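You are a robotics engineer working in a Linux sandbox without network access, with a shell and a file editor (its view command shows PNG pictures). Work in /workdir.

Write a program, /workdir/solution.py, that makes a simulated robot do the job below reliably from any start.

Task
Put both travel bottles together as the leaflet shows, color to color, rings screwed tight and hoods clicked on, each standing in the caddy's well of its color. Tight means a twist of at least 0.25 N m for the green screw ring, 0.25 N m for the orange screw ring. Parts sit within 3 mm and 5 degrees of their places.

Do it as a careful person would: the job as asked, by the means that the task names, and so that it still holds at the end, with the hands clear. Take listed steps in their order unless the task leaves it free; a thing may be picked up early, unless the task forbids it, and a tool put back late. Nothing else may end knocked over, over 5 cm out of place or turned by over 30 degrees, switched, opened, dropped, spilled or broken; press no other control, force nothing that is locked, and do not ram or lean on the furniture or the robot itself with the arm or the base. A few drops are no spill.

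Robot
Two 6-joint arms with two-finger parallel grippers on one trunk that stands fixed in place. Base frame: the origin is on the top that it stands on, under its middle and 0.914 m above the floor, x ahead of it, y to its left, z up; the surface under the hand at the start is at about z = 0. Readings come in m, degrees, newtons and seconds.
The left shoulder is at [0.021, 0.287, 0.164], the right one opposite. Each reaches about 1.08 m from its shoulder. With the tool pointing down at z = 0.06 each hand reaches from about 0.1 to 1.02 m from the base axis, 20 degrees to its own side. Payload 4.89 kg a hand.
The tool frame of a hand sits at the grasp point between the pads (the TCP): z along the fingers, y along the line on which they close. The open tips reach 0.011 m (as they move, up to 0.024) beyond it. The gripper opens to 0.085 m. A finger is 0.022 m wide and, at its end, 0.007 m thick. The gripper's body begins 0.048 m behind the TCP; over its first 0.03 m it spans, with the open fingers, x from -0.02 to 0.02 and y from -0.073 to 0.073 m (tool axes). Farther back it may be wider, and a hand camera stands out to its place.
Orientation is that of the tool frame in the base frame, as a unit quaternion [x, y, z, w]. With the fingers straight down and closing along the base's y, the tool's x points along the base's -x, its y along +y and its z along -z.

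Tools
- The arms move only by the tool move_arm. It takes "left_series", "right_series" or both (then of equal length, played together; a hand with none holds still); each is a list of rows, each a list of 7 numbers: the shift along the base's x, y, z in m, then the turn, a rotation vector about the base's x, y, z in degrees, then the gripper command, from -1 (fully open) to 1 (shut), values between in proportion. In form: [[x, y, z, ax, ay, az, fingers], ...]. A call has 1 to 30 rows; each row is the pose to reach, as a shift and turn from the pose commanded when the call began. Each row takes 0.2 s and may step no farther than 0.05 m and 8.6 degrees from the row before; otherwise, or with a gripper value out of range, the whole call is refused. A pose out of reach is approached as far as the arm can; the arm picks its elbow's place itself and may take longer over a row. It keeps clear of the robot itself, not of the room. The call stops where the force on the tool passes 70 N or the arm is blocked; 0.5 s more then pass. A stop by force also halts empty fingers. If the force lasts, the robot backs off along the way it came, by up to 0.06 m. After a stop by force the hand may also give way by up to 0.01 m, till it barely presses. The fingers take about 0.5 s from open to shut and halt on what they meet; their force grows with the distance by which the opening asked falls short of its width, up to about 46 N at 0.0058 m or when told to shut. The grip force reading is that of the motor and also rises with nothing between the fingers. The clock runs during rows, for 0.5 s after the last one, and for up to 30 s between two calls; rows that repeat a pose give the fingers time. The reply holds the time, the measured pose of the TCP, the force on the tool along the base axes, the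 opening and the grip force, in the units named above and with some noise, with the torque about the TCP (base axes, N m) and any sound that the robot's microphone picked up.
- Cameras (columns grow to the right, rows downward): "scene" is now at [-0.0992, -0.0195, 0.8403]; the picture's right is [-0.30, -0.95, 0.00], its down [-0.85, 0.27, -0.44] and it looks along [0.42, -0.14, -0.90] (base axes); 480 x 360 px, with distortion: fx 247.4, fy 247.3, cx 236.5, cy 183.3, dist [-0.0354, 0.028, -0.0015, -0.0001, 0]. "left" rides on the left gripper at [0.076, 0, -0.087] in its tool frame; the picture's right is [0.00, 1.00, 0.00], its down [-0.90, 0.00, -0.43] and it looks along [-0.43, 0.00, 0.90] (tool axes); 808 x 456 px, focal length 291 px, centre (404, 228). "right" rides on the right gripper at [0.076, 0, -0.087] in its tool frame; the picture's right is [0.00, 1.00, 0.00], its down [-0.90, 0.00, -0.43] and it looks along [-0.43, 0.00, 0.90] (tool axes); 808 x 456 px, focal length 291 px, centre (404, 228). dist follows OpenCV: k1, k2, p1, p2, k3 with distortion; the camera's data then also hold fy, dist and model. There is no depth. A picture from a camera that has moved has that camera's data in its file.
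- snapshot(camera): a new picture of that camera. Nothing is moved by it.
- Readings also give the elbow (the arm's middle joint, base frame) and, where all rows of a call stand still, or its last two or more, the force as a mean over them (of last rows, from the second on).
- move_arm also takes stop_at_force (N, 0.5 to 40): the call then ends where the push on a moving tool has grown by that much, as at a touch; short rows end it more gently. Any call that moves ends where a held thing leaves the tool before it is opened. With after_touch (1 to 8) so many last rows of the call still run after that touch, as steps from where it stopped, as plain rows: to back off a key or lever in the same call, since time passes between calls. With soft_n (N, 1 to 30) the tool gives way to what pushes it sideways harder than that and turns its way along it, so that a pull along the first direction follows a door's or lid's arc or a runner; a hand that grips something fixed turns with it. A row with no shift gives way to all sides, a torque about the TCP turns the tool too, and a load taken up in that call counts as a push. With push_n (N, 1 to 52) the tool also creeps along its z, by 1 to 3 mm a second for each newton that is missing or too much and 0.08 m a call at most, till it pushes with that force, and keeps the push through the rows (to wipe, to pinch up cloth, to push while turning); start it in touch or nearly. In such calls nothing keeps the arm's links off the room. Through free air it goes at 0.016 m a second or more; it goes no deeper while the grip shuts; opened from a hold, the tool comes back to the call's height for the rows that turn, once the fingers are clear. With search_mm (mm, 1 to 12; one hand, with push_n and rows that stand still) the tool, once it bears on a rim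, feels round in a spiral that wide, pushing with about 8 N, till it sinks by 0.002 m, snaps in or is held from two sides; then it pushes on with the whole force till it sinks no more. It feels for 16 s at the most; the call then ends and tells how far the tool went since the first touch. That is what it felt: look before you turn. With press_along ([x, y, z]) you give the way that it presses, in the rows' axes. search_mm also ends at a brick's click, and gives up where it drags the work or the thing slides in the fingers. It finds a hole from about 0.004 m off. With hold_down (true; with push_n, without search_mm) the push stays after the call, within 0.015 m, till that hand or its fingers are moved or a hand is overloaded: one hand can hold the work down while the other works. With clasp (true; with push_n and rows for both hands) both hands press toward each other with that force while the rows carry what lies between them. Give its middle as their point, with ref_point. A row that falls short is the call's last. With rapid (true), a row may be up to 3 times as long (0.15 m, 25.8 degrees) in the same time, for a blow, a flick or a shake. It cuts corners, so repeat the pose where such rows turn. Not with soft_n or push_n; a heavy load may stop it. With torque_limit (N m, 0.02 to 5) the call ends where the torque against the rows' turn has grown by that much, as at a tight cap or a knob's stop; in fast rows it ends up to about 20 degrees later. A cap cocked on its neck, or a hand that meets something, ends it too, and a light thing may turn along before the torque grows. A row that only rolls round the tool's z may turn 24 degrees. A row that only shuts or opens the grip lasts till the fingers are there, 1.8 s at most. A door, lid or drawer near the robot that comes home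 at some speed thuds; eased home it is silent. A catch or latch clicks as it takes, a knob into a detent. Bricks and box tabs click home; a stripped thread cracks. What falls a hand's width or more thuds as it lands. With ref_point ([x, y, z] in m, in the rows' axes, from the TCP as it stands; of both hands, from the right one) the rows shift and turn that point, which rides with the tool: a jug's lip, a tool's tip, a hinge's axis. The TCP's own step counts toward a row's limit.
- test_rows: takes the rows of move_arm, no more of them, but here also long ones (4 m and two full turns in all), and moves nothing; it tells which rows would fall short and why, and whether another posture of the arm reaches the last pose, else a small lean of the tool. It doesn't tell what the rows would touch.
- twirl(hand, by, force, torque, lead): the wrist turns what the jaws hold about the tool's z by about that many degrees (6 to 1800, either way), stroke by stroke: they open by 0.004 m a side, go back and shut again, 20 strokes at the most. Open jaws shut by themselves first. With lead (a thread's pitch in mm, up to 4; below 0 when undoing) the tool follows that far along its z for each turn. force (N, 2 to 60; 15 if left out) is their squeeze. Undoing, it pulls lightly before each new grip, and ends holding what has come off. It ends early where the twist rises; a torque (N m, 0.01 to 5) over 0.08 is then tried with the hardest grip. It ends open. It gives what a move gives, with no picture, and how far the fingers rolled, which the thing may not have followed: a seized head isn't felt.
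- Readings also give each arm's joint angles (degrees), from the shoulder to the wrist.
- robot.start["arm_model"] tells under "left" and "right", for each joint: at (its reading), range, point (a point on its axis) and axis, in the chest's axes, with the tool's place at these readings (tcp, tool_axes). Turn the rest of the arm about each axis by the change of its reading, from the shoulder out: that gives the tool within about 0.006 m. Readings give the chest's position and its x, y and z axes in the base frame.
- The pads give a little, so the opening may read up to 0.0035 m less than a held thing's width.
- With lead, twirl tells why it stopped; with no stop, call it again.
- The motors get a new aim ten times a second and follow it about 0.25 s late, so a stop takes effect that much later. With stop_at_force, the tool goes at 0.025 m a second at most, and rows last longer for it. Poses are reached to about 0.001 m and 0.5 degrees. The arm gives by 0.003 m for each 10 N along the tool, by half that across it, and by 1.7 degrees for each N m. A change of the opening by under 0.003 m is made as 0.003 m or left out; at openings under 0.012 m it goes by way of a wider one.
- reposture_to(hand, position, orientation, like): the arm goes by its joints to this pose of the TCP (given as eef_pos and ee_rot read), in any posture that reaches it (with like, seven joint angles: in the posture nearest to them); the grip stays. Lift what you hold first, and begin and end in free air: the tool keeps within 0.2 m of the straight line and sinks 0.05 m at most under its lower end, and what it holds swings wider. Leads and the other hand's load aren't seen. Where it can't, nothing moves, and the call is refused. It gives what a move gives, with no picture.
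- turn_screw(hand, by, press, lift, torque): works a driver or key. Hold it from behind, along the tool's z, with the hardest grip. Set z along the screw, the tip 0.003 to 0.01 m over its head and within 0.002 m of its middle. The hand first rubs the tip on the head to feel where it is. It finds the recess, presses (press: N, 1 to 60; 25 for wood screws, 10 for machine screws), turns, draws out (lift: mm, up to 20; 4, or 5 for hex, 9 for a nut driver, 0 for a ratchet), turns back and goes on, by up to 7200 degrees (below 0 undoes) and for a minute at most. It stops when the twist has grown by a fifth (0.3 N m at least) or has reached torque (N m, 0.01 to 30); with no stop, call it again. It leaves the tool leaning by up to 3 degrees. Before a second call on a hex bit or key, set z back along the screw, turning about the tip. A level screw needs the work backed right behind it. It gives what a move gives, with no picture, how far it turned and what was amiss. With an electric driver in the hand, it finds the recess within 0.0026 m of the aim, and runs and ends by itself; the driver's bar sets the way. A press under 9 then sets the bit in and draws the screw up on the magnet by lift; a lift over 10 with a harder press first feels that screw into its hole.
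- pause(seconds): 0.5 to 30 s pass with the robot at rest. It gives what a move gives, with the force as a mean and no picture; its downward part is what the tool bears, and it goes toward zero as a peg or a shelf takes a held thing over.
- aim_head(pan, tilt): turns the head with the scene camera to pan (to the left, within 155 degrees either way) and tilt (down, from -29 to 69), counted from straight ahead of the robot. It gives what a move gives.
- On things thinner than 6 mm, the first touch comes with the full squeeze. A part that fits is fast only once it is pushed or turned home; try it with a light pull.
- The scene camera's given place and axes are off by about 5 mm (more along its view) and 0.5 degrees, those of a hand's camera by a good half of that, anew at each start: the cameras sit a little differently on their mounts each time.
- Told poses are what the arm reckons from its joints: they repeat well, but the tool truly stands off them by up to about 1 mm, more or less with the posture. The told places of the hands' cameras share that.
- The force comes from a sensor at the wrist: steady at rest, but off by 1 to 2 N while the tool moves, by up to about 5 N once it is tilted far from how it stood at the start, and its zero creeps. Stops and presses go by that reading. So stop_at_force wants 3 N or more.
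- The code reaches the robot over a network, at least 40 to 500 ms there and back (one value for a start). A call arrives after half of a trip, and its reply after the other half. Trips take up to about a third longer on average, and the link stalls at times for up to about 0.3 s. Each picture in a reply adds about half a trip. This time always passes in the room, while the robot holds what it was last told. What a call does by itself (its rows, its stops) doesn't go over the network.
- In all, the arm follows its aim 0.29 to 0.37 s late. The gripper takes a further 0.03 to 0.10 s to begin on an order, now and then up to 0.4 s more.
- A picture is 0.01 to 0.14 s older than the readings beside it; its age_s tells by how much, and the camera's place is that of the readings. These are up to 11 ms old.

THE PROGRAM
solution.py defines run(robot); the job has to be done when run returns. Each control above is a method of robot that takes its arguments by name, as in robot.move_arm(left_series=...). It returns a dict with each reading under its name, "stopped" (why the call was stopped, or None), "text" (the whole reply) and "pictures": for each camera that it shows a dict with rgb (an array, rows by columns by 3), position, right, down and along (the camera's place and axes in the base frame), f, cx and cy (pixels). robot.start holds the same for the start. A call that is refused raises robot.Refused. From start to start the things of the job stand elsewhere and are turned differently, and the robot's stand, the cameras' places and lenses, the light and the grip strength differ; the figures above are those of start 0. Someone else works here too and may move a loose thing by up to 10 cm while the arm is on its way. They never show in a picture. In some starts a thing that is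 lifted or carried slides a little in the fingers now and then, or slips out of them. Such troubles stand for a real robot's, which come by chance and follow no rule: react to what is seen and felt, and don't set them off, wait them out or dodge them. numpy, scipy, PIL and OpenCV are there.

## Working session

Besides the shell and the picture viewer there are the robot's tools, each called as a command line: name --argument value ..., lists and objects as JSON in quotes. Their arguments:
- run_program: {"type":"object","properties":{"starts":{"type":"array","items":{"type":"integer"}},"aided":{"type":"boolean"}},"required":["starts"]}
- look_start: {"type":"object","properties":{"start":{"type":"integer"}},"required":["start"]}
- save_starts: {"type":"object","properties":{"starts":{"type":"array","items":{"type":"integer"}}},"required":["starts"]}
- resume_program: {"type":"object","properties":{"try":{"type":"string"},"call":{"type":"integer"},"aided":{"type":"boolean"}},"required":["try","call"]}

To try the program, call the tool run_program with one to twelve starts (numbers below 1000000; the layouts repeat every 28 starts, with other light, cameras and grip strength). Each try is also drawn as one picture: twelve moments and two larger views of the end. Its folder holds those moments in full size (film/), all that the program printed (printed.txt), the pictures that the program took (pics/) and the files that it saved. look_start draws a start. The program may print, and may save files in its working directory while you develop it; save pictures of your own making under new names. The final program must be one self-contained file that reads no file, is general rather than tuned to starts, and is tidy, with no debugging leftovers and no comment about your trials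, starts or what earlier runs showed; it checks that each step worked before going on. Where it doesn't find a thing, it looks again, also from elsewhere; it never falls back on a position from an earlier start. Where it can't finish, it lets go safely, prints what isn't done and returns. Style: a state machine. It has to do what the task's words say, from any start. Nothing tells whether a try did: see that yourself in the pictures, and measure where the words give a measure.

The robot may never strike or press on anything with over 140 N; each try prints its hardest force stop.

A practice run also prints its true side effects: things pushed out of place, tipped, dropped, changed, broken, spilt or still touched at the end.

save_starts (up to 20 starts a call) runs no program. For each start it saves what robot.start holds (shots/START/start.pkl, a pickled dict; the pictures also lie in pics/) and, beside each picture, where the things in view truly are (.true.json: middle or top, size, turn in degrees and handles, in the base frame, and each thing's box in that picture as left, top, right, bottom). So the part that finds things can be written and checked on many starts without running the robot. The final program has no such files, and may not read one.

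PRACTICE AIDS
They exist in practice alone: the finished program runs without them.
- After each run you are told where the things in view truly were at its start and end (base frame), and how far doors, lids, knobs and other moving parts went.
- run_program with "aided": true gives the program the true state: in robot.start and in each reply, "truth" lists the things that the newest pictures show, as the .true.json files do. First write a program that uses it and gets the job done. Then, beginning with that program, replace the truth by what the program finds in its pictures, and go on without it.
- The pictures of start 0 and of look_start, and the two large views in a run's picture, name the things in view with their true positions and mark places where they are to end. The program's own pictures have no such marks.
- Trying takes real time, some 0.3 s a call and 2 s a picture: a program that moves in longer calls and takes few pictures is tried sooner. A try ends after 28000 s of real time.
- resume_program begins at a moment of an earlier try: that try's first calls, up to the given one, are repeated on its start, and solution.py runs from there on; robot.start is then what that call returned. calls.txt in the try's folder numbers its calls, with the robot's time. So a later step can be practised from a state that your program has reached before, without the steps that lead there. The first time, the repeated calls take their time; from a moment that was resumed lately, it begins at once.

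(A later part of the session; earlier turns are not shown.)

```bash
cd /workdir && cat dev/src/15_parts.py dev/src/20_picture.py dev/src/25_map.py
```

```text
# ---------------------------------------------------------------- the parts

@dataclass(eq=False)
class Shape:
    """A solid of revolution. Profiles list (radius, height) in mm from its foot up."""
    name: str
    pieces: list            # profiles of the convex pieces that show the part's colour
    bore: list = None       # the two ends of the passage through it
    radius: float = 0.0
    height: float = 0.0
    rests: tuple = (0,)     # tilts of the axis at which it can lie on the counter
    balls: list = None      # radius and height of balls that fill it
    glass: "Shape" = None   # the transparent body under the colour

    @property
    def body(self):
        return (self.glass or self).pieces


WELL = Shape("well", [[(40, 4.5), (41, 36)]], bore=[(28.5, 6), (28.8, 36)], radius=0.045, height=0.038)
GLASS = Shape("glass", [[(27.5, 0), (27.5, 79), (20.5, 90)], [(20.5, 90), (20.5, 105)]], height=0.105)
BOTTLE = Shape("bottle", [[(27.5, 41.7), (27.5, 71.7)]], radius=0.0275, height=0.105, rests=(0, 90),
               balls=[(32, 17), (30, 50), (30, 83)], glass=GLASS)
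VENT = Shape("vent", [[(3.2, 0.5), (3.7, 52)], [(13.8, 50), (20.5, 59), (20.5, 59.7)], [(6, 60), (5.4, 72.3)]],
             radius=0.0205, height=0.073, rests=(0, 79, 143), balls=[(7, 5), (7, 18), (7, 32), (21, 60)])
TEAT = Shape("teat", [[(20.5, 1.2), (20.5, 2.2)], [(16.5, 2.5), (15.2, 14), (12.6, 19), (6.3, 26)],
                      [(5.7, 26), (6, 35.7), (3.9, 40)]],
             radius=0.0205, height=0.040, rests=(0, 113), balls=[(21, 6), (12, 28)])
RING = Shape("ring", [[(28.2, 0), (28.2, 5.6)], [(25.5, 5), (24.4, 19)]], bore=[(22.2, 0.7), (16.1, 19)],
             radius=0.0285, height=0.019, rests=(0, 180, 104), balls=[(30, 9)])
HOOD = Shape("hood", [[(29.2, 0), (29, 28), (27.2, 38.6), (25, 44), (20.4, 52.4), (17, 55.8)]],
             radius=0.0295, height=0.056, rests=(0, 90, 180), balls=[(32, 13), (29, 30)])


def circles(profile):
    """Points round each circle of a profile, in m."""
    angles = np.linspace(0, 2 * np.pi, 48, endpoint=False)
    radius, height = np.array(profile, float).T[..., None] / 1000
    return np.stack([radius * np.cos(angles), radius * np.sin(angles), height + 0 * angles], axis=-1)


@dataclass(eq=False)
class Thing:
    shape: Shape
    colour: str
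    pose: np.ndarray = None     # of its foot, with z along its axis; None until it is seen

    def __str__(self):
        return f"{self.colour} {self.shape.name}"

    @property
    def centre(self):
        return transform(self.pose, UP * self.shape.height / 2)

    @property
    def tilt(self):
        return degrees_between(self.pose[:3, 2], UP)

    def distance(self, points):
        """Distance of points from the cylinder that encloses the thing."""
        offset = points - self.centre
        along = offset @ self.pose[:3, 2]
        across = np.sqrt(np.maximum((offset ** 2).sum(-1) - along ** 2, 0)) - self.shape.radius
        along = np.abs(along) - self.shape.height / 2
        return np.hypot(np.maximum(along, 0), np.maximum(across, 0)) + np.minimum(np.maximum(along, across), 0)


def resting(shape, place, tilt=0, heading=0):
    """The pose of a part that lies on the counter with its centre over a place."""
    pose = spun(heading) @ make_pose(turn=(0, np.radians(tilt), 0))
    lowest = transform(pose, circles(sum(shape.body, [])))[..., 2].min()
    middle = transform(pose, UP * shape.height / 2)
    return shifted(pose, [place[0] - middle[0], place[1] - middle[1], -lowest if tilt else 0])


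# ---------------------------------------------------------------- pictures

COUNTER_COLOUR = np.array([140.0, 116.0, 90.0])


@dataclass
class Camera:
    """What the survey has taught about a hand camera."""
    mount: np.ndarray = field(default_factory=make_pose)
    gain: np.ndarray = field(default_factory=lambda: np.ones(3))


def draw(canvas, polygon, value):
    cv2.fillConvexPoly(canvas, np.round(np.clip(polygon, -4000, 4000) * 16).astype(np.int32), value, shift=4)


def hull(pixels):
    """Indices of the corners of the convex hull, clockwise in the picture."""
    return cv2.convexHull(pixels.astype(np.float32), returnPoints=False).ravel()


class Picture:
    """A hand camera's picture, with the robot's own outline in it."""

    def __init__(self, hand, shot, body, camera):
        self.hand, self.camera = hand, camera
        self.rgb = np.asarray(shot["rgb"])
        self.size = self.rgb.shape[1::-1]
        self.lens = np.array([[shot["f"], 0, shot["cx"] - 0.5],
                              [0, shot["f"], shot["cy"] - 0.5], [0, 0, 1]])
        self.told = make_pose(shot["position"])
        axes = np.column_stack([shot["right"], shot["down"], shot["along"]])
        self.told[:3, :3] = Rotation.from_matrix(axes).as_matrix()
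        self.tool = body.pose(hand)
        self.opening = body.width(hand)
        self.robot = np.vstack([TRUNK, np.column_stack(body.balls(OTHER[hand])),
                                np.column_stack(body.balls(hand))[:np.argmax(BALL_LINK == "wrist1")]])

    @property
    def pose(self):
        return self.told @ self.camera.mount

    def develop(self):
        """Balances the colours, and works out where the parts' colours and the robot show."""
        gain = self.camera.gain
        self.colours = np.minimum(self.rgb * gain, 255 * gain.min()).astype(np.float32)
        smooth = cv2.GaussianBlur(self.colours, (0, 0), 0.7)
        light = smooth.max(2)
        red, green, blue = (smooth / (np.minimum(light, 125)[..., None] + 10)).transpose(2, 0, 1)
        tint = np.maximum(np.abs(red - blue), 1.3 * np.abs(2 * green - red - blue))
        tones = {"green": (np.minimum(green - red, green - blue) - 0.08) / 0.22,
                 "orange": np.minimum((red - green - 0.25) / 0.15, (red - blue - 0.5) / 0.27),
                 "blue": np.minimum((blue - red - 0.15) / 0.25, (blue - green) / 0.1),
                 "grey": np.minimum((0.31 - tint) / 0.16, (light - 38) / 16)}
        self.tones = {name: np.clip(tone, -1, 1) for name, tone in tones.items()}
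        self.robot_depth = np.full(self.rgb.shape[:2], 9.0, np.float32)
        pixels, depths = self.project(self.robot[:, :3])
        rim = circles([(1000, 0)])[0, ::3]
        for k in np.argsort(-depths):
            if depths[k] > 1.5 * self.robot[k, 3]:
                facing = Rotation.align_vectors([self.robot[k, :3] - self.pose[:3, 3]], [UP])[0]
                edge = self.robot[k, :3] + facing.apply(rim) * (self.robot[k, 3] + 0.004)
                draw(self.robot_depth, self.project(edge)[0], depths[k])
        pad, tip = self.opening / 2, finger_reach(self.opening)
        blocks = [(0.012, [(y, z) for y in (pad - 0.0015, pad + 0.009) for z in (tip - 0.001, tip - 0.04)]),
                  (0.016, [(pad - 0.002, tip - 0.036), (pad + 0.02, tip - 0.034), (0.7 * pad + 0.048, -0.05),
                           (0.01, -0.062), (0.07, -0.07)]),
                  (0.018, [(0.0, -0.054), (0.03, -0.052), (0.0, -0.07), (0.03, -0.07)])]
        for (half, corners), side in itertools.product(blocks, (1, -1)):
            points = np.array([(x, side * y, z) for y, z in corners for x in (-half, half)])
            pixels = self.project(transform(self.tool, points))[0]
            draw(self.robot_depth, pixels[hull(pixels)], 0.0)
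        return self

    def project(self, points):
        """Pixels and depths of points."""
        pose = self.pose
        seen = (points - pose[:3, 3]) @ pose[:3, :3] @ self.lens.T
        return seen[..., :2] / np.maximum(seen[..., 2:], 1e-4), seen[..., 2]

    def cast(self, pixels, height=0.0):
        """Where the rays through pixels meet a level plane."""
        pose = self.pose
        rays = ((pixels - self.lens[:2, 2]) / self.lens[0, 0]) @ pose[:3, :2].T + pose[:3, 2]
        return pose[:3, 3] + rays * (height - pose[2, 3]) / np.minimum(rays[..., 2:], -1e-3)

    def sample(self, image, pixels):
        """The image's values at pixels; zero outside it."""
        flat = np.clip(pixels, -9, 9999).astype(np.float32).reshape(-1, pixels.shape[-2], 2)
        values = cv2.remap(image, flat, None, cv2.INTER_LINEAR)
        return values.reshape(pixels.shape[:-1] + image.shape[2:])

    def plane(self, height, cell):
        """The homography from the cells of a level grid to pixels."""
        to_camera = np.linalg.inv(self.pose)[:3]
        grid = np.array([[0, cell, GRID_ORIGIN[0]], [cell, 0, GRID_ORIGIN[1]], [0, 0, height], [0, 0, 1]])
        return self.lens @ to_camera @ grid

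    def depths(self, height, cell):
        """How far in front of the camera the cells of a level grid lie."""
        rows, columns = (np.arange(round(n * CELL / cell), dtype=np.float32) for n in GRID_SIZE[:2])
        per_column, per_row, first = self.plane(height, cell)[2].astype(np.float32)
        return np.add.outer(per_row * rows, per_column * columns) + first

    def flatten(self, image, height, cell):
        """The image as it falls on a level grid; rows run along x, columns along y."""
        depths = self.depths(height, cell)
        flat = cv2.warpPerspective(image, self.plane(height, cell), depths.shape[::-1],
                                   flags=cv2.INTER_LINEAR | cv2.WARP_INVERSE_MAP)
        flat[depths < 0.02] = 0
        return flat


# ---------------------------------------------------------------- calibration and the map

GRAIN = 0.002


def grain(picture):
    """The counter's fine texture as seen from above, evened out in contrast."""
    grey = cv2.cvtColor(picture.rgb, cv2.COLOR_RGB2GRAY).astype(np.float32)
    flat = np.log(picture.flatten(grey, 0.0, GRAIN) + 20)
    detail = cv2.GaussianBlur(flat, (0, 0), 0.8) - cv2.GaussianBlur(flat, (0, 0), 2.5)
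    detail /= np.sqrt(cv2.GaussianBlur(detail ** 2, (0, 0), 3) + 0.008 ** 2)
    inside = np.zeros(grey.shape, np.float32)
    inside[4:-4, 4:-4] = 1
    return np.tanh(detail) * picture.flatten(inside, 0.0, GRAIN)


def likeness(a, b, spread):
    """Local correlation of two textures."""
    def mean(image):
        return cv2.GaussianBlur(image, (0, 0), spread)
    return mean(a * b) / np.sqrt((mean(a * a) + 0.03) * (mean(b * b) + 0.03))


def apart(pictures):
    """Index pairs of pictures that were taken from different places."""
    return [(i, j) for i, j in itertools.combinations(range(len(pictures)), 2)
            if np.linalg.norm(pictures[i].told[:3, 3] - pictures[j].told[:3, 3]) > 0.08]


# Edges of an open finger's pad that the camera sees against the background (tool frame).
PAD_EDGES = np.array([((0.011, 0.0440, 0.0080), (0.011, 0.0475, 0.0080)),
                      ((0.007, 0.0414, 0.0080), (-0.006, 0.0414, 0.0080)),
                      ((-0.0097, 0.0422, 0.003), (-0.0097, 0.0422, -0.013))])


def pad_marks(pictures):
    """For each pad edge: its middle, and a pixel and the normal of the line that it is seen on."""
    grey = np.mean([picture.rgb for picture in pictures], axis=(0, 3)).astype(np.float32)
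    picture, steps, marks = pictures[-1], np.arange(-10, 10, 0.1), []
    for side in ([1, 1, 1], [1, -1, 1]):
        inner = picture.project(transform(picture.tool, np.array([0.002, 0.045, -0.005]) * side))[0]
        for ends in PAD_EDGES * side:
            points = transform(picture.tool, np.linspace(*ends, 7))
            pixels = picture.project(points)[0]
            normal = unit(pixels[-1] - pixels[0])[::-1] * [-1, 1]
            normal *= np.sign(normal @ (pixels[0] - inner))
            across = picture.sample(grey, pixels[:, None] + steps[:, None] * normal).mean(0)
            step = steps[ndimage.gaussian_filter1d(across, 8, order=1).argmax()]
            marks.append((picture, points[3], pixels[3] + step * normal, normal))
    return marks


def calibrate(pictures, cameras):
    """Corrects the cameras' mounts by the counter's texture and by the open fingers' pads."""
    marks = []
    for levels in (1, 0):
        textures = [(128 + 120 * grain(picture)).astype(np.uint8) for picture in pictures]
        spots = np.mgrid[10:textures[0].shape[1] - 10:22, 10:textures[0].shape[0] - 10:22]
        spots = spots.reshape(2, -1).T.astype(np.float32)
        lively = [cv2.blur(cv2.absdiff(t, 128), (21, 21))[tuple(spots.astype(int).T[::-1])] > 50
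                  for t in textures]
        matches = []
        for i, j in apart(pictures):
            here = spots[lively[i] & lively[j]]
            if len(here) < 10:
                continue
            there, found, error = cv2.calcOpticalFlowPyrLK(
                textures[i], textures[j], here, None, winSize=(21, 21), maxLevel=levels)
            good = (found[:, 0] > 0) & (error[:, 0] < 36) & (np.abs(there - here).max(1) < 8)
            if good.sum() >= 5:
                matches.append([(k, cv2.perspectiveTransform(
                    cells[good][None].astype(float), pictures[k].plane(0.0, GRAIN))[0])
                    for k, cells in ((i, here), (j, there))])
        if sum(len(match[0][1]) for match in matches) < 200:
            raise Trouble("the counter shows too little texture to calibrate the cameras")

        def misfit(values):
            for hand, v in zip(HANDS, values.reshape(2, 6)):
                cameras[hand].mount = make_pose(v[:3] / 1000, v[3:] / 500)
            counter = [(pictures[i].cast(a) - pictures[j].cast(b))[:, :2].ravel()
                       for (i, a), (j, b) in matches]
            pads = [(picture.project(point)[0] - pixel) @ normal for picture, point, pixel, normal in marks]
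            return np.concatenate([1000 * np.concatenate(counter), np.repeat(pads, 400), 0.1 * values])

        misfit(least_squares(misfit, np.zeros(12), loss="soft_l1").x)
        marks = [mark for hand in HANDS for mark in pad_marks([p for p in pictures if p.hand == hand])]


def bare_counter(pictures):
    """For each picture, the cells in which it sees the same texture as two others do."""
    textures = [grain(picture) for picture in pictures]
    votes = np.zeros((len(pictures), *textures[0].shape), np.uint8)
    for i, j in apart(pictures):
        alike = likeness(textures[i], textures[j], 3.0) > 0.62
        votes[[i, j]] += alike
    disc = cv2.getStructuringElement(cv2.MORPH_ELLIPSE, (7, 7))
    return [cv2.morphologyEx((vote >= 2).astype(np.uint8), cv2.MORPH_OPEN, disc) for vote in votes]


def balance(pictures, counter, cameras):
    """Sets each camera's gain by the colour in which it sees the counter."""
    for hand in HANDS:
        seen = [picture.flatten(picture.rgb, 0.0, GRAIN)[bare > 0]
                for picture, bare in zip(pictures, counter) if picture.hand == hand]
        cameras[hand].gain = COUNTER_COLOUR / np.median(np.vstack(seen), axis=0)
```

```bash
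cd /workdir && cat dev/src/30_find.py dev/src/35_scene.py
```

```text
# ---------------------------------------------------------------- finding things

PATCH = 96
EDGE_WEIGHT = 0.1


class Silhouette:
    """How a thing at a given pose would show in a picture, drawn on a small square patch."""

    def __init__(self, picture, thing, pose, others):
        shape = thing.shape
        self.picture, self.tone = picture, picture.tones[thing.colour]
        self.usable = False
        middle, self.depth = picture.project(transform(pose, UP * shape.height / 2))
        if self.depth < 0.06 or np.any(middle < -30) or np.any(middle > np.add(picture.size, 30)):
            return
        self.solids = [self.polygon(pose, piece) for piece in shape.pieces]
        self.holes = [self.polygon(pose, [end]) for end in shape.bore or []]
        corners = np.vstack([pixels for _, pixels in self.solids])
        self.zoom = PATCH / (1.4 * np.ptp(corners, axis=0).max())
        self.corner = (corners.min(0) + corners.max(0) - PATCH / self.zoom) / 2
        self.mask = self.paint(self.solids).max(0)
        self.doubtful = np.zeros_like(self.mask)    # where the colour may show for another reason
        if shape.glass:
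            # The band's outside shows well, its inside only dimly.
            level = 1000 * transform(np.linalg.inv(pose), picture.pose[:3, 3])[2]
            low, high = shape.pieces[0]
            ends = [self.polygon(pose, [end]) for end in (low, high)]
            self.holes = [end for end, faces in zip(ends, (level < low[1], level > high[1])) if faces]
            self.doubtful = self.mask & ~self.paint(ends).min(0)
        if self.holes:
            self.mask = self.mask & ~self.paint(self.holes).min(0)
        self.visible = self.cut(picture.robot_depth) > self.depth
        for other in others:
            spot, depth = picture.project(other.centre)
            near = np.linalg.norm(spot - middle) * min(depth, self.depth) < 0.12 * picture.lens[0, 0]
            if other is not thing and depth > 0.05 and near:
                if depth < self.depth:
                    self.visible &= ~self.cover(other.pose, other.shape.body)
                elif other.colour == thing.colour:
                    self.doubtful |= self.cover(other.pose, other.shape.pieces)
        self.shown = (self.mask & self.visible).sum()
        self.usable = self.shown > max(0.25 * self.mask.sum(), 25 * self.zoom ** 2)

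    def cover(self, pose, profiles):
        return self.paint([self.polygon(pose, profile) for profile in profiles]).max(0)

    def polygon(self, pose, profile):
        points = transform(pose, circles(profile)).reshape(-1, 3)
        pixels = self.picture.project(points)[0]
        corners = hull(pixels)
        return points[corners], pixels[corners]

    def paint(self, polygons):
        layers = np.zeros((len(polygons), PATCH, PATCH), np.uint8)
        for layer, (_, pixels) in zip(layers, polygons):
            draw(layer, (pixels - self.corner) * self.zoom, 1)
        return layers > 0

    def cut(self, image):
        scaling = np.column_stack([np.eye(2) / self.zoom, self.corner])
        return cv2.warpAffine(image, scaling, (PATCH, PATCH), flags=cv2.INTER_LINEAR | cv2.WARP_INVERSE_MAP)

    def overlap(self):
        """How well the colour fills the silhouette and stays within it, from 0 to 1."""
        tone = np.clip(2 * self.cut(self.tone) - 0.4, 0, 1) * self.visible
        inside = cv2.distanceTransform(self.mask.astype(np.uint8), cv2.DIST_L2, 3)
        outside = cv2.distanceTransform((~self.mask).astype(np.uint8), cv2.DIST_L2, 3)
        core = (inside > 0.5 * self.zoom + 0.5) & self.visible
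        fringe = (outside > 0.7 * self.zoom + 0.5) & (outside < 12) & ~self.doubtful
        return tone[core].sum() / (core.sum() + tone[fringe].sum() + 1)

    def edges(self, reach):
        """Points of the outline, their outward normals, and how far out the colour's edge is seen."""
        points, pixels, normals = [], [], []
        for sign, polygons in ((1, self.solids), (-1, self.holes)):
            for corners, spots in polygons:
                ring = np.hstack([corners, spots])
                ring = np.vstack([ring, ring[:1]])
                length = np.r_[0, np.linalg.norm(np.diff(ring[:, 3:], axis=0), axis=1).cumsum()]
                marks = np.arange(0, length[-1], 2.0)
                here, after = (np.column_stack([np.interp(marks + ahead, length, column) for column in ring.T])
                               for ahead in (0, 0.05))
                points.append(here[:, :3])
                pixels.append(here[:, 3:])
                normals.append(sign * unit(after[:, 3:] - here[:, 3:])[:, ::-1] * [1, -1])
        points, pixels, normals = map(np.vstack, (points, pixels, normals))

        def at(layer, offset):
            spots = np.round((pixels - self.corner) * self.zoom + offset * normals).astype(int)
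            return layer[tuple(np.clip(spots, 0, PATCH - 1).T[::-1])]

        margin = 2 * self.zoom + 1
        free = at(self.mask, -2) & ~at(self.mask, 2) & at(self.visible, margin) & at(self.visible, -margin)
        points, pixels, normals = points[free], pixels[free], normals[free]
        if not free.any():
            return points, normals, np.zeros(0)

        def across(image, offsets):
            return self.picture.sample(image, pixels[:, None] + offsets[..., None] * normals[:, None])

        span = max(reach * self.picture.lens[0, 0] / self.depth, 2.0)
        steps = np.arange(-span - 1.5, span + 1.6, 0.5)
        tone = across(self.tone, steps)
        coloured = np.clip(4 * tone[:, :-6] + 0.4, 0, 1)
        drop = ndimage.uniform_filter1d(coloured * (tone[:, :-6] - tone[:, 6:]), 3, axis=1)
        best = (drop - 0.25 * np.abs(steps[3:-3]) / span).argmax(1)
        offsets = steps[3:-3][best]
        for _ in range(2):
            colours = across(self.picture.colours, offsets[:, None] + np.linspace(-2, 2, 9))
            contrast = colours[:, 0] - colours[:, -1]
            share = np.einsum("nkc,nc->nk", colours - colours[:, -1:], contrast) / ((contrast ** 2).sum(1) + 1)[:, None]
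            offsets = offsets + np.clip((share.sum(1) - 4.5) / 2, -0.8, 0.8)
        found = drop[np.arange(len(best)), best] > 0.3
        return points[found], normals[found], offsets[found]


def silhouettes(thing, pose, pictures, others):
    views = (Silhouette(picture, thing, pose, others) for picture in pictures)
    return [view for view in views if view.usable]


def agreement(thing, pose, pictures, others):
    """How well the better half of the pictures agrees with the pose; None if none would show it."""
    scores = sorted((view.overlap() for view in silhouettes(thing, pose, pictures, others)), reverse=True)
    return np.mean(scores[:max(2, (len(scores) + 1) // 2)]) if scores else None


def motions(shifts=(), turns=()):
    """Ways in which a pose may be off, each as long as its likely size."""
    return np.array([[*shift, 0, 0, 0] for shift in shifts] + [[0, 0, 0, *turn] for turn in turns])


SLIDING = motions(0.03 * np.eye(3)[:2])
ROLLING = motions(0.03 * np.eye(3)[:2], [UP])


def freedom_on_counter(pose):
    return SLIDING if abs(pose[2, 2]) > 0.99 else ROLLING


def fit(parts, pictures, others, freedom, reaches=(0.008, 0.004, 0.002, 0.001), pivot=None):
    """The motion, made up of the given ways, that brings the parts' outlines onto their edges."""
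    pivot = parts[0].centre if pivot is None else pivot
    motion, amounts = np.eye(4), np.zeros(len(freedom))
    for reach in reaches:
        slopes, misses, slack = [], [], []
        for view in (view for part in parts for view in silhouettes(part, motion @ part.pose, pictures, others)):
            points, normals, offsets = view.edges(reach)
            speeds = freedom[:, None, :3] + np.cross(freedom[:, None, 3:], points - pivot)
            flow = view.picture.project(points + 1e-3 * speeds)[0] - view.picture.project(points)[0]
            slopes.append(1e3 * (flow * normals).sum(-1).T)
            misses.append(offsets)
            slack.append(np.full(len(offsets), 0.5 + 0.15 * reach * view.picture.lens[0, 0] / view.depth))
        if sum(map(len, misses)) < 8:
            break
        slopes, misses, slack = map(np.concatenate, (slopes, misses, slack))
        step = np.zeros(len(freedom))
        for leniency in (4, 2, 1, 1, 1):
            weights = EDGE_WEIGHT / (1 + ((misses - slopes @ step) / (leniency * slack)) ** 2) / slack ** 2
            step = np.linalg.solve(slopes.T * weights @ slopes + np.eye(len(freedom)),
                                   slopes.T @ (weights * misses) - amounts)
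        amounts += step
        change = amounts @ freedom
        motion = make_pose(pivot + change[:3], change[3:]) @ make_pose(-pivot)
    return motion


def blobs(thing, pictures):
    """Per picture, the middles of patches of the thing's colour and about its size."""
    for picture in pictures:
        mask = ((picture.tones[thing.colour] > 0.55) & (picture.robot_depth > 0)).astype(np.uint8)
        if thing.colour == "grey":
            mask = cv2.morphologyEx(mask, cv2.MORPH_OPEN, np.ones((5, 5), np.uint8))
        _, _, stats, middles = cv2.connectedComponentsWithStats(mask)
        scale = picture.project(picture.cast(middles, 0.03))[1] / picture.lens[0, 0]
        share = stats[:, cv2.CC_STAT_AREA] * scale ** 2 / (np.pi * thing.shape.radius ** 2)
        yield picture, middles[(share > 0.1) & (share < 4.5) & (stats[:, cv2.CC_STAT_AREA] > 30)]


WORK_AREA = np.array([[-0.12, -0.78], [0.72, 0.78]])


def search(thing, pictures, others):
    """The best pose on the counter for a thing, and how well the pictures agree with it."""
    shape = thing.shape
    found = []
    for tilt in shape.rests:
        upright = tilt in (0, 180)
        middle = transform(resting(shape, (0, 0), tilt), UP * np.mean(sum(shape.pieces, []), axis=0)[1] / 1000)
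        places = [picture.cast(middles, middle[2]) for picture, middles in blobs(thing, pictures)]
        if shape.glass and upright:
            # Only the near side of the band shows.
            places = [spots + 0.02 * unit((spots - picture.pose[:3, 3]) * [1, 1, 0])
                      for spots, picture in zip(places, pictures)]
        places = np.vstack(places)
        places = places[np.all((places[:, :2] > WORK_AREA[0]) & (places[:, :2] < WORK_AREA[1]), axis=1)]
        for other in others:
            places = places[other.distance(places) > 0.004]
        guesses = []
        while len(places):
            close = np.linalg.norm(places[:, None] - places, axis=2) < 0.012
            group = close[close.sum(1).argmax()]
            if group.sum() < min(2, len(pictures) / 4):
                break
            for heading in [0] if upright else range(0, 360, 30):
                pose = resting(shape, places[group].mean(0) - transform(spun(heading), middle), tilt, heading)
                guesses.append((agreement(thing, pose, pictures, others) or 0, pose))
            places = places[~group]
        for score, pose in sorted(guesses, key=lambda guess: -guess[0])[:4]:
            if score > 0.2:
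                pose = fit([Thing(shape, thing.colour, pose)], pictures, others, freedom_on_counter(pose)) @ pose
                found.append(((agreement(thing, pose, pictures, others) or 0) - 0.02 * (tilt != 0), pose))
        if any(score > 0.9 for score, _ in found) and 180 not in shape.rests:
            break
    return max(found, key=lambda pair: pair[0], default=(0.0, None))


def carve(pictures, counter, things):
    """The cells up to CEILING that no picture looks through, to the counter or to a known thing."""
    layers = int(CEILING / CELL)
    free, hidden = np.zeros((2, *GRID_SIZE[:2], layers), np.uint8)
    for picture, bare in zip(pictures, counter):
        sight = 9.0 * cv2.warpPerspective(bare, picture.plane(0.0, GRAIN), picture.size).astype(np.float32)
        sight[picture.cast(np.dstack(np.meshgrid(*map(np.arange, picture.size))))[..., 0] < GRID_ORIGIN[0]] = 0
        for thing in things:
            view = Silhouette(picture, thing, thing.pose, things)
            if view.usable and view.overlap() > 0.65:
                wider = 1000 * thing.shape.radius + 7
                _, pixels = view.polygon(thing.pose, [(wider, -3), (wider, 1000 * thing.shape.height + 3)])
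                patch = np.zeros_like(sight)
                draw(patch, pixels, view.depth + thing.shape.radius)
                sight = np.maximum(sight, patch)
        sight[picture.robot_depth == 0] = 0
        for layer in range(layers):
            depths = picture.depths(layer * CELL, CELL)
            free[..., layer] += picture.flatten(sight, layer * CELL, CELL) > np.abs(depths)
            hidden[..., layer] += picture.flatten(picture.robot_depth, layer * CELL, CELL) > 8
    solid = np.zeros(GRID_SIZE, bool)
    solid[..., :layers] = (free == 0) & (hidden >= 2)
    cells = np.argwhere(solid)
    points = GRID_ORIGIN + CELL * cells
    explained = points[:, 0] < 0.12
    for hand in HANDS:
        explained |= np.linalg.norm((points - SHOULDER * MIRROR[hand])[:, :2], axis=1) < 0.09
    for thing in things:
        explained |= thing.distance(points) < 0.008
    solid[tuple(cells[explained].T)] = False
    solid = ndimage.binary_opening(solid, np.ones((2, 2, 2)))

    # Whatever is there stands on the counter and overhangs its foot only so far.
    seen = np.argwhere(np.max(counter, axis=0))[::7, ::-1] * GRAIN / CELL
    top = np.zeros(GRID_SIZE[:2], np.uint8)
    draw(top, seen[hull(seen)], 1)
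    feet = solid[..., 1] & solid[..., 4] & ndimage.binary_erosion(top, iterations=5)
    overhang = 0.015 + 0.35 * CELL * np.arange(GRID_SIZE[2])
    solid &= ndimage.distance_transform_edt(~feet, CELL)[..., None] < overhang
    lumps = ndimage.label(solid)[0]
    return solid & np.isin(lumps, lumps[..., :5])


# ---------------------------------------------------------------- what is known of the counter

COLOURS = ("green", "orange")
FOUND = 0.62


class Scene:
    """The things and the map, as the pictures have shown them."""

    def __init__(self, body):
        self.body = body
        self.cameras = {hand: Camera() for hand in HANDS}
        self.things = [Thing(shape, colour) for shape in (WELL, BOTTLE, HOOD, RING) for colour in COLOURS]
        self.things += [Thing(shape, colour) for shape, colour in 2 * [(VENT, "blue")] + 2 * [(TEAT, "grey")]]
        self.stacks = {well.colour: [well] for well in self.things[:2]}
        self.held = None        # the thing in a hand,
        self.holder = None      # that hand,
        self.in_hand = None     # and the thing's pose in its tool frame
        unseen = np.zeros(GRID_SIZE, bool)
        unseen[int((0.25 - GRID_ORIGIN[0]) / CELL):, :, :int(CEILING / CELL)] = True
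        self.fill(unseen)

    def fill(self, solid):
        self.distance = (ndimage.distance_transform_edt(~solid, CELL) - CELL / 2).astype(np.float32)

    def known(self, but=None):
        return [thing for thing in self.things if thing.pose is not None and thing is not but]

    def loose(self):
        placed = [thing for stack in self.stacks.values() for thing in stack]
        return [thing for thing in self.things if thing not in placed and thing is not self.held]

    def under(self, thing):
        """The stack on which a thing lies, if any."""
        return [part for stack in self.stacks.values() for part in stack
                if np.linalg.norm((thing.centre - stack[0].centre)[:2]) < WELL.radius]

    def missing(self):
        return [thing for thing in self.things if thing.pose is None]

    def gaps(self, centres, radii, mapped=True, beside=(), skip=False):
        """For each ball, the gap to the nearest obstacle; balls marked `skip` may be `beside` some things."""
        cells = ((centres - GRID_ORIGIN) / CELL).reshape(-1, 3).T
        gaps = ndimage.map_coordinates(self.distance, cells, order=1, mode="nearest")
        gaps = gaps.reshape(centres.shape[:-1]) + np.maximum(centres[..., 2] - GRID_SIZE[2] * CELL, 0)
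        gaps = np.where(mapped, gaps, 1.0)
        for thing in self.known(but=self.held):
            gaps = np.minimum(gaps, np.where(skip & (thing in beside), 1.0, thing.distance(centres)))
        return gaps - radii

    def picture(self, hand):
        if self.held:
            self.held.pose = self.body.pose(self.holder) @ self.in_hand
        return Picture(hand, self.body.snapshot(hand), self.body, self.cameras[hand]).develop()

    def calibrate(self, pictures):
        calibrate(pictures, self.cameras)
        balance(pictures, bare_counter(pictures), self.cameras)
        for picture in pictures:
            picture.develop()

    def chart(self, pictures):
        self.fill(carve(pictures, bare_counter(pictures), self.known(but=self.held)))

    def score(self, thing, pictures, pose=None):
        return agreement(thing, thing.pose if pose is None else pose, pictures, self.known(but=thing))

    def refit(self, thing, pictures, freedom, **options):
        """Corrects a thing's pose; tells whether the pictures show it there."""
        pose = fit([thing], pictures, self.known(), freedom, **options) @ thing.pose
        shown = (self.score(thing, pictures, pose) or 0) > FOUND
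        if shown:
            thing.pose = pose
        return shown

    def locate(self, pictures):
        """Finds the wells and the loose things that are missing or no longer where they were."""
        wells = [stack[0] for stack in self.stacks.values()]
        for thing in wells + self.loose():
            if thing.pose is not None and self.score(thing, pictures) is not None:
                if not self.refit(thing, pictures, freedom_on_counter(thing.pose)):
                    thing.pose = None
        for thing in self.missing():
            others = [other for other in self.known() if thing not in wells or other in wells + self.loose()]
            score, pose = search(thing, pictures, others)
            if score > FOUND:
                thing.pose = pose
        for well, *parts in self.stacks.values():
            if parts and well.pose is not None and np.linalg.norm((well.centre - parts[0].centre)[:2]) > 0.004:
                shift = (well.centre - parts[0].centre) * [1, 1, 0]
                for part in parts:
                    part.pose = shifted(part.pose, shift)
```

```bash
cd /workdir && cat dev/src/40_plan.py dev/src/45_grasp.py
```

```text
# ---------------------------------------------------------------- clear ways

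ROOMY = 0.025


def joint_line(a, b):
    return np.linspace(a, b, int(np.abs(b - a).max() / 1.5) + 2)


def load_balls(shape, in_hand):
    """Balls (x, y, z, radius) in the tool frame that fill a held part."""
    radii, heights = np.array(shape.balls).T / 1000
    return np.column_stack([transform(in_hand, heights[:, None] * UP), radii])


class Planner:
    """Finds clear ways for one arm while the other stands still."""

    def __init__(self, body, scene):
        self.body, self.scene = body, scene
        self.random = np.random.default_rng(0)

    def gaps(self, hand, joints, opening, other_arm, load=None, beside=()):
        """Per posture, the room to spare from the robot and the counter, and the gap to all else."""
        centres, radii = arm_balls(hand, joints, opening)
        spare = robot_gap(hand, centres, radii, other_arm)
        floor = np.where(BALL_LINK == "foot", 1.0, centres[..., 2] - radii - 0.008 * (radii > 0.006))
        mapped = ~np.isin(BALL_LINK, ["foot", "shoulder", "upper"])
        gaps = self.scene.gaps(centres, radii, mapped, beside, BALL_LINK == "hand")
        gaps[:, BALL_LINK == "foot"] = 1.0
        gaps[:, BALL_LINK == "shoulder"] += ROOMY - 0.012
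        gap = gaps.min(1)
        if load is not None:
            points = carried(forward(hand, joints), load[:, :3])
            robot = np.vstack([TRUNK, np.column_stack(other_arm)])
            own = ~np.isin(BALL_LINK, ["hand", "wrist3"])
            gap = np.min([gap, self.scene.gaps(points, load[:, 3], True, beside, True).min(1),
                          ball_gaps(points, load[:, 3], robot[:, :3], robot[:, 3]).min(1),
                          ball_gaps(points, load[:, 3], centres[:, own], radii[own]).min(1)], axis=0)
        return np.minimum(spare, 10 * floor.min(1)), gap

    def route(self, hand, start, goal, opening, other_arm, load=None):
        """The postures at the corners of a clear way from start to goal, or None."""
        ends = np.array([start, goal])
        end_spare, end_gap = self.gaps(hand, ends, opening, other_arm, load)
        if end_spare[1] < -0.003 or end_gap[1] < 0:
            return None
        end_poses = forward(hand, ends)

        def clear(joints):
            spare, gap = self.gaps(hand, joints, opening, other_arm, load)
            poses = forward(hand, joints)
            away = np.linalg.norm(poses[:, None, :3, 3] - end_poses[:, :3, 3], axis=2)
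            needed = np.minimum((end_gap + 0.25 * away).min(1), ROOMY) - 0.003
            low = poses[:, 2, 3] < min(end_poses[:, 2, 3].min(), 0.16) - 0.02
            return (spare >= min(end_spare.min(), 0) - 0.001) & (gap >= needed) & ~low

        def link(a, b):
            return clear(joint_line(a, b)).all()

        return self.over_the_top(hand, ends, link) or self.roundabout(ends, clear, link)

    @staticmethod
    def over_the_top(hand, ends, link):
        """The direct way, or the lowest one that rises, crosses and comes down."""
        poses = forward(hand, ends)
        for height in (0, *np.arange(poses[:, 2, 3].min() + 0.03, 0.5, 0.04)):
            rise = np.maximum(height - poses[:, 2, 3], 0)
            raised = inverse(hand, shifted(poses, rise[:, None] * UP))
            stops = [ends[0], *raised[rise > 0], ends[1]]
            if not np.isnan(stops).any() and all(link(a, b) for a, b in zip(stops, stops[1:])):
                return stops
        return None

    def roundabout(self, ends, clear, link):
        """Grows a random tree from each end until they meet, then cuts the corners."""
        trees = [[[end]] for end in ends]
        low = np.maximum(ends.min(0) - 45, JOINT_MIN)
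        high = np.minimum(ends.max(0) + 45, JOINT_MAX)
        for turn in range(500):
            target = self.random.uniform(low, high)
            tips = []
            for side in (turn % 2, 1 - turn % 2):
                branch = min(trees[side], key=lambda way: np.abs(way[-1] - target).sum())
                line = joint_line(branch[-1], target)
                free = clear(line)
                reached = len(line) if free.all() else int(np.argmin(free))
                if reached < 4 and not free.all():
                    break
                target = line[reached - 1]
                trees[side].append(branch + [target])
                tips.append(target)
            if len(tips) == 2 and np.allclose(*tips):
                stops = trees[0][-1] + trees[1][-1][-2::-1]
                short, at = [stops[0]], 0
                while at < len(stops) - 1:
                    at = next(k for k in range(len(stops) - 1, at, -1)
                              if k == at + 1 or link(stops[at], stops[k]))
                    short.append(stops[at])
                return short
        return None

    def travel(self, hand, goal):
        """Takes an arm, with what it holds, to a posture; tells whether there was a way."""
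        body, scene = self.body, self.scene
        load = load_balls(scene.held.shape, scene.in_hand) if scene.holder == hand else None
        if np.abs(body.joints(hand) - goal).max() < 1:
            return True
        opening = max(body.width(hand), body.asked[hand])
        stops = self.route(hand, body.joints(hand), goal, opening, body.balls(OTHER[hand]), load)
        for a, b in zip(stops or [], (stops or [])[1:]):
            if not body.follow(hand, forward(hand, joint_line(a, b))[1:], 0.045 if load is None else 0.035):
                raise Trouble(f"the {hand} arm was stopped on its way: {body.reading['stopped']}")
        return stops is not None


# ---------------------------------------------------------------- grasps

@dataclass(frozen=True)
class Handling:
    low: float      # height on the part of the finger tips' lowest corner
    width: float    # what the opening reads on the part
    squeeze: float  # opening asked for in the grip
    wide: float     # opening on the way in
    seat: float     # height of the part's foot over the counter once it is put in its place


HANDLING = {BOTTLE: Handling(0.0550, 0.0545, 0.050, 0.080, 0.006),
            VENT: Handling(0.0635, 0.0125, 0.008, 0.036, 0.053),
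            TEAT: Handling(0.0055, 0.0285, 0.028, 0.060, 0.113),
            RING: Handling(0.0064, 0.0495, 0.046, 0.078, 0.104),
            HOOD: Handling(0.0080, 0.0550, 0.052, 0.082, 0.104)}
HOVER = 0.08
PAD_HALF = 0.011
LEANS = range(-90, 91, 15)
HEADINGS = np.array([spun(degrees) for degrees in range(0, 360, 10)])
PARK = np.array([-18.0, 10, 72, 44, 102, -14])
PARK_PANS = (-18, -50, -85, 20, 55)


def grasp_pose(shape, lean):
    """The tool's pose in the frame of a part that it holds at a lean from the part's axis."""
    handling, side = HANDLING[shape], np.sign(lean) or 1
    pose = tool_pose((0, 0, 0), 0, lean)
    corner = transform(pose, np.array([side * PAD_HALF, 0, finger_reach(handling.width)]))
    return shifted(pose, np.array([-side * PAD_HALF * (1 - abs(lean) / 45), 0, handling.low]) - corner)


def all_round(pose, centre):
    """A pose, turned to every heading about the upright through a point."""
    return shifted(HEADINGS @ shifted(pose, -centre), centre)


def upright(place, height):
    return make_pose((place[0], place[1], height))


def parked(pan):
    return np.r_[pan, PARK[1:]]


@dataclass
class Dock:
    """A pose of the tool at a thing, and the straight way out of there."""
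    pose: np.ndarray
    way_out: np.ndarray
    hover: np.ndarray       # the joint angles at the end of that way
    cost: float


@dataclass
class Transfer:
    thing: Thing
    target: np.ndarray
    hand: str
    park: np.ndarray        # where the other arm waits
    grasp: np.ndarray
    pick: Dock
    cost: float


class GraspPlanner(Planner):
    """Chooses arms, grasps and headings that keep clear of everything."""

    def docks(self, hand, poses, ways_out, openings, other_arm, beside, load=None):
        """Those of the tool's poses that can be reached and left, the roomiest first."""
        ways_out = np.broadcast_to(ways_out, (len(poses), 3))
        left, least, last = np.arange(len(poses)), np.ones(len(poses)), None
        for share in (0, 0.25, 0.5, 0.75, 1):
            joints = inverse(hand, shifted(poses[left], share * ways_out[left]))
            good = np.abs(joints - (joints if last is None else last)).max(1) < 25
            left, joints = left[good], joints[good]
            if not len(left):
                return []
            for opening in openings:
                spare, gap = self.gaps(hand, joints, opening, other_arm, load if share else None, beside)
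                least[left] = np.min([least[left], gap, np.where(spare > 0, spare + 0.012, 0)], axis=0)
            good = least[left] > 0.003
            left, last = left[good], joints[good]
        costs = 6 * (1 - np.minimum(least[left] / ROOMY, 1)) ** 2
        docks = [Dock(poses[k], ways_out[k], hover, cost) for k, hover, cost in zip(left, last, costs)]
        return sorted(docks, key=lambda dock: dock.cost)

    def pick_docks(self, hand, thing, grasp, other_arm, beside):
        poses = thing.pose @ HEADINGS @ grasp
        poses = poses[(np.abs(poses[:, 2, 1]) < max(0.1, 1.2 - thing.tilt / 40)) & (poses[:, 2, 2] < 0)]
        handling = HANDLING[thing.shape]
        load = load_balls(thing.shape, np.linalg.inv(grasp)) - [0, 0, 0, 0.012]
        docks = []
        for ways_out in (UP, -poses[:, :3, 2]) if len(beside) == 1 else (UP,):
            docks += self.docks(hand, poses, HOVER * ways_out, (handling.wide, handling.width),
                                other_arm, beside, load)
        return docks

    def put_docks(self, hand, thing, in_hand, target, other_arm, beside):
        poses = all_round(target @ np.linalg.inv(in_hand), transform(target, UP * thing.shape.height / 2))
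        handling = HANDLING[thing.shape]
        return self.docks(hand, poses, HOVER * UP, (handling.wide, handling.width), other_arm, beside,
                          load_balls(thing.shape, in_hand))

    def waiting_arms(self, pans):
        """For each working hand, the postures in which the other arm can wait, with its balls."""
        for hand, pan in itertools.product(HANDS, pans):
            centres, radii = arm_balls(hand, PARK, OPEN)
            if self.gaps(OTHER[hand], parked(pan), OPEN, (centres[0], radii))[1] > 0.015:
                centres, radii = arm_balls(OTHER[hand], parked(pan), OPEN)
                yield hand, parked(pan), (centres[0], radii)

    def transfers(self, thing, target, beside, pans):
        """Ways of taking a thing to a target pose, where the things `beside` may be close."""
        for (hand, park, other_arm), lean in itertools.product(self.waiting_arms(pans), LEANS):
            grasp = grasp_pose(thing.shape, lean)
            picks = self.pick_docks(hand, thing, grasp, other_arm, [thing, *self.scene.under(thing)])
            puts = picks and self.put_docks(hand, thing, np.linalg.inv(grasp), target, other_arm, [thing, *beside])
            for pick in picks if puts else []:
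                tilt = degrees_between(-pick.pose[:3, 2], UP)
                cost = (pick.cost + min(put.cost + np.abs(put.hover - pick.hover).sum() / 400 for put in puts)
                        + (abs(lean) / 40) ** 1.5 + (tilt / 40) ** 1.5 + np.abs(pick.hover - PARK).sum() / 600
                        + 0.5 * (park[0] != PARK[0]))
                yield Transfer(thing, target, hand, park, grasp, pick, cost)

    def best_transfer(self, things, target, beside=()):
        """The best way of taking one of the things to the target, or None."""
        options = []
        for pans in (PARK_PANS[:1], PARK_PANS[1:]):
            options += [option for thing in things for option in self.transfers(thing, target, beside, pans)]
            if any(option.cost < 3 for option in options):
                break
        for option in sorted(options, key=lambda option: option.cost)[:8]:
            centres, radii = arm_balls(OTHER[option.hand], option.park, OPEN)
            if self.route(option.hand, PARK, option.pick.hover, HANDLING[option.thing.shape].wide,
                          (centres[0], radii)):
                return option
        return None

    def best_strokes(self, ring, stack):
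        """The hand, the other's park, the first dock and the sweep for the longest clockwise strokes."""
        poses = all_round(upright(ring.centre, HANDLING[RING].seat) @ grasp_pose(RING, 0), ring.centre)
        options = []
        for hand, park, other_arm in self.waiting_arms(PARK_PANS):
            docks = self.docks(hand, poses, HOVER * UP, (0.066,), other_arm, stack)
            docks.sort(key=lambda dock: dock.hover[5] * MIRROR[hand][1])
            for first, last in itertools.combinations(range(len(docks)), 2):
                sweep = abs(docks[last].hover[5] - docks[first].hover[5])
                if sweep < 10 * (last - first) + 5 and sweep < 176:
                    cost = (max(dock.cost for dock in docks[first:last + 1]) + 200 / sweep
                            + 0.5 * (park[0] != PARK[0]) + np.abs(self.body.joints(hand) - docks[first].hover).sum() / 900)
                    options.append((cost, hand, park, docks[first], sweep))
        if not options:
            raise Trouble(f"no hand has room to turn the {ring}")
        return min(options, key=lambda option: option[0])[1:]

    def best_press(self, hood, stack):
        """The hand, the other's park and the dock for pressing on a hood's top."""
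        top = HANDLING[HOOD].seat + HOOD.height + finger_reach(0)
        poses = all_round(tool_pose((*hood.centre[:2], top), 0), hood.centre)
        options = [(dock.cost + 0.5 * (park[0] != PARK[0]) + np.abs(self.body.joints(hand) - dock.hover).sum() / 300,
                    hand, park, dock) for hand, park, other_arm in self.waiting_arms(PARK_PANS)
                   for dock in self.docks(hand, poses, 0.04 * UP, (OPEN,), other_arm, stack)]
        if not options:
            raise Trouble(f"no hand has room to press the {hood}")
        return min(options, key=lambda option: option[0])[1:]
```

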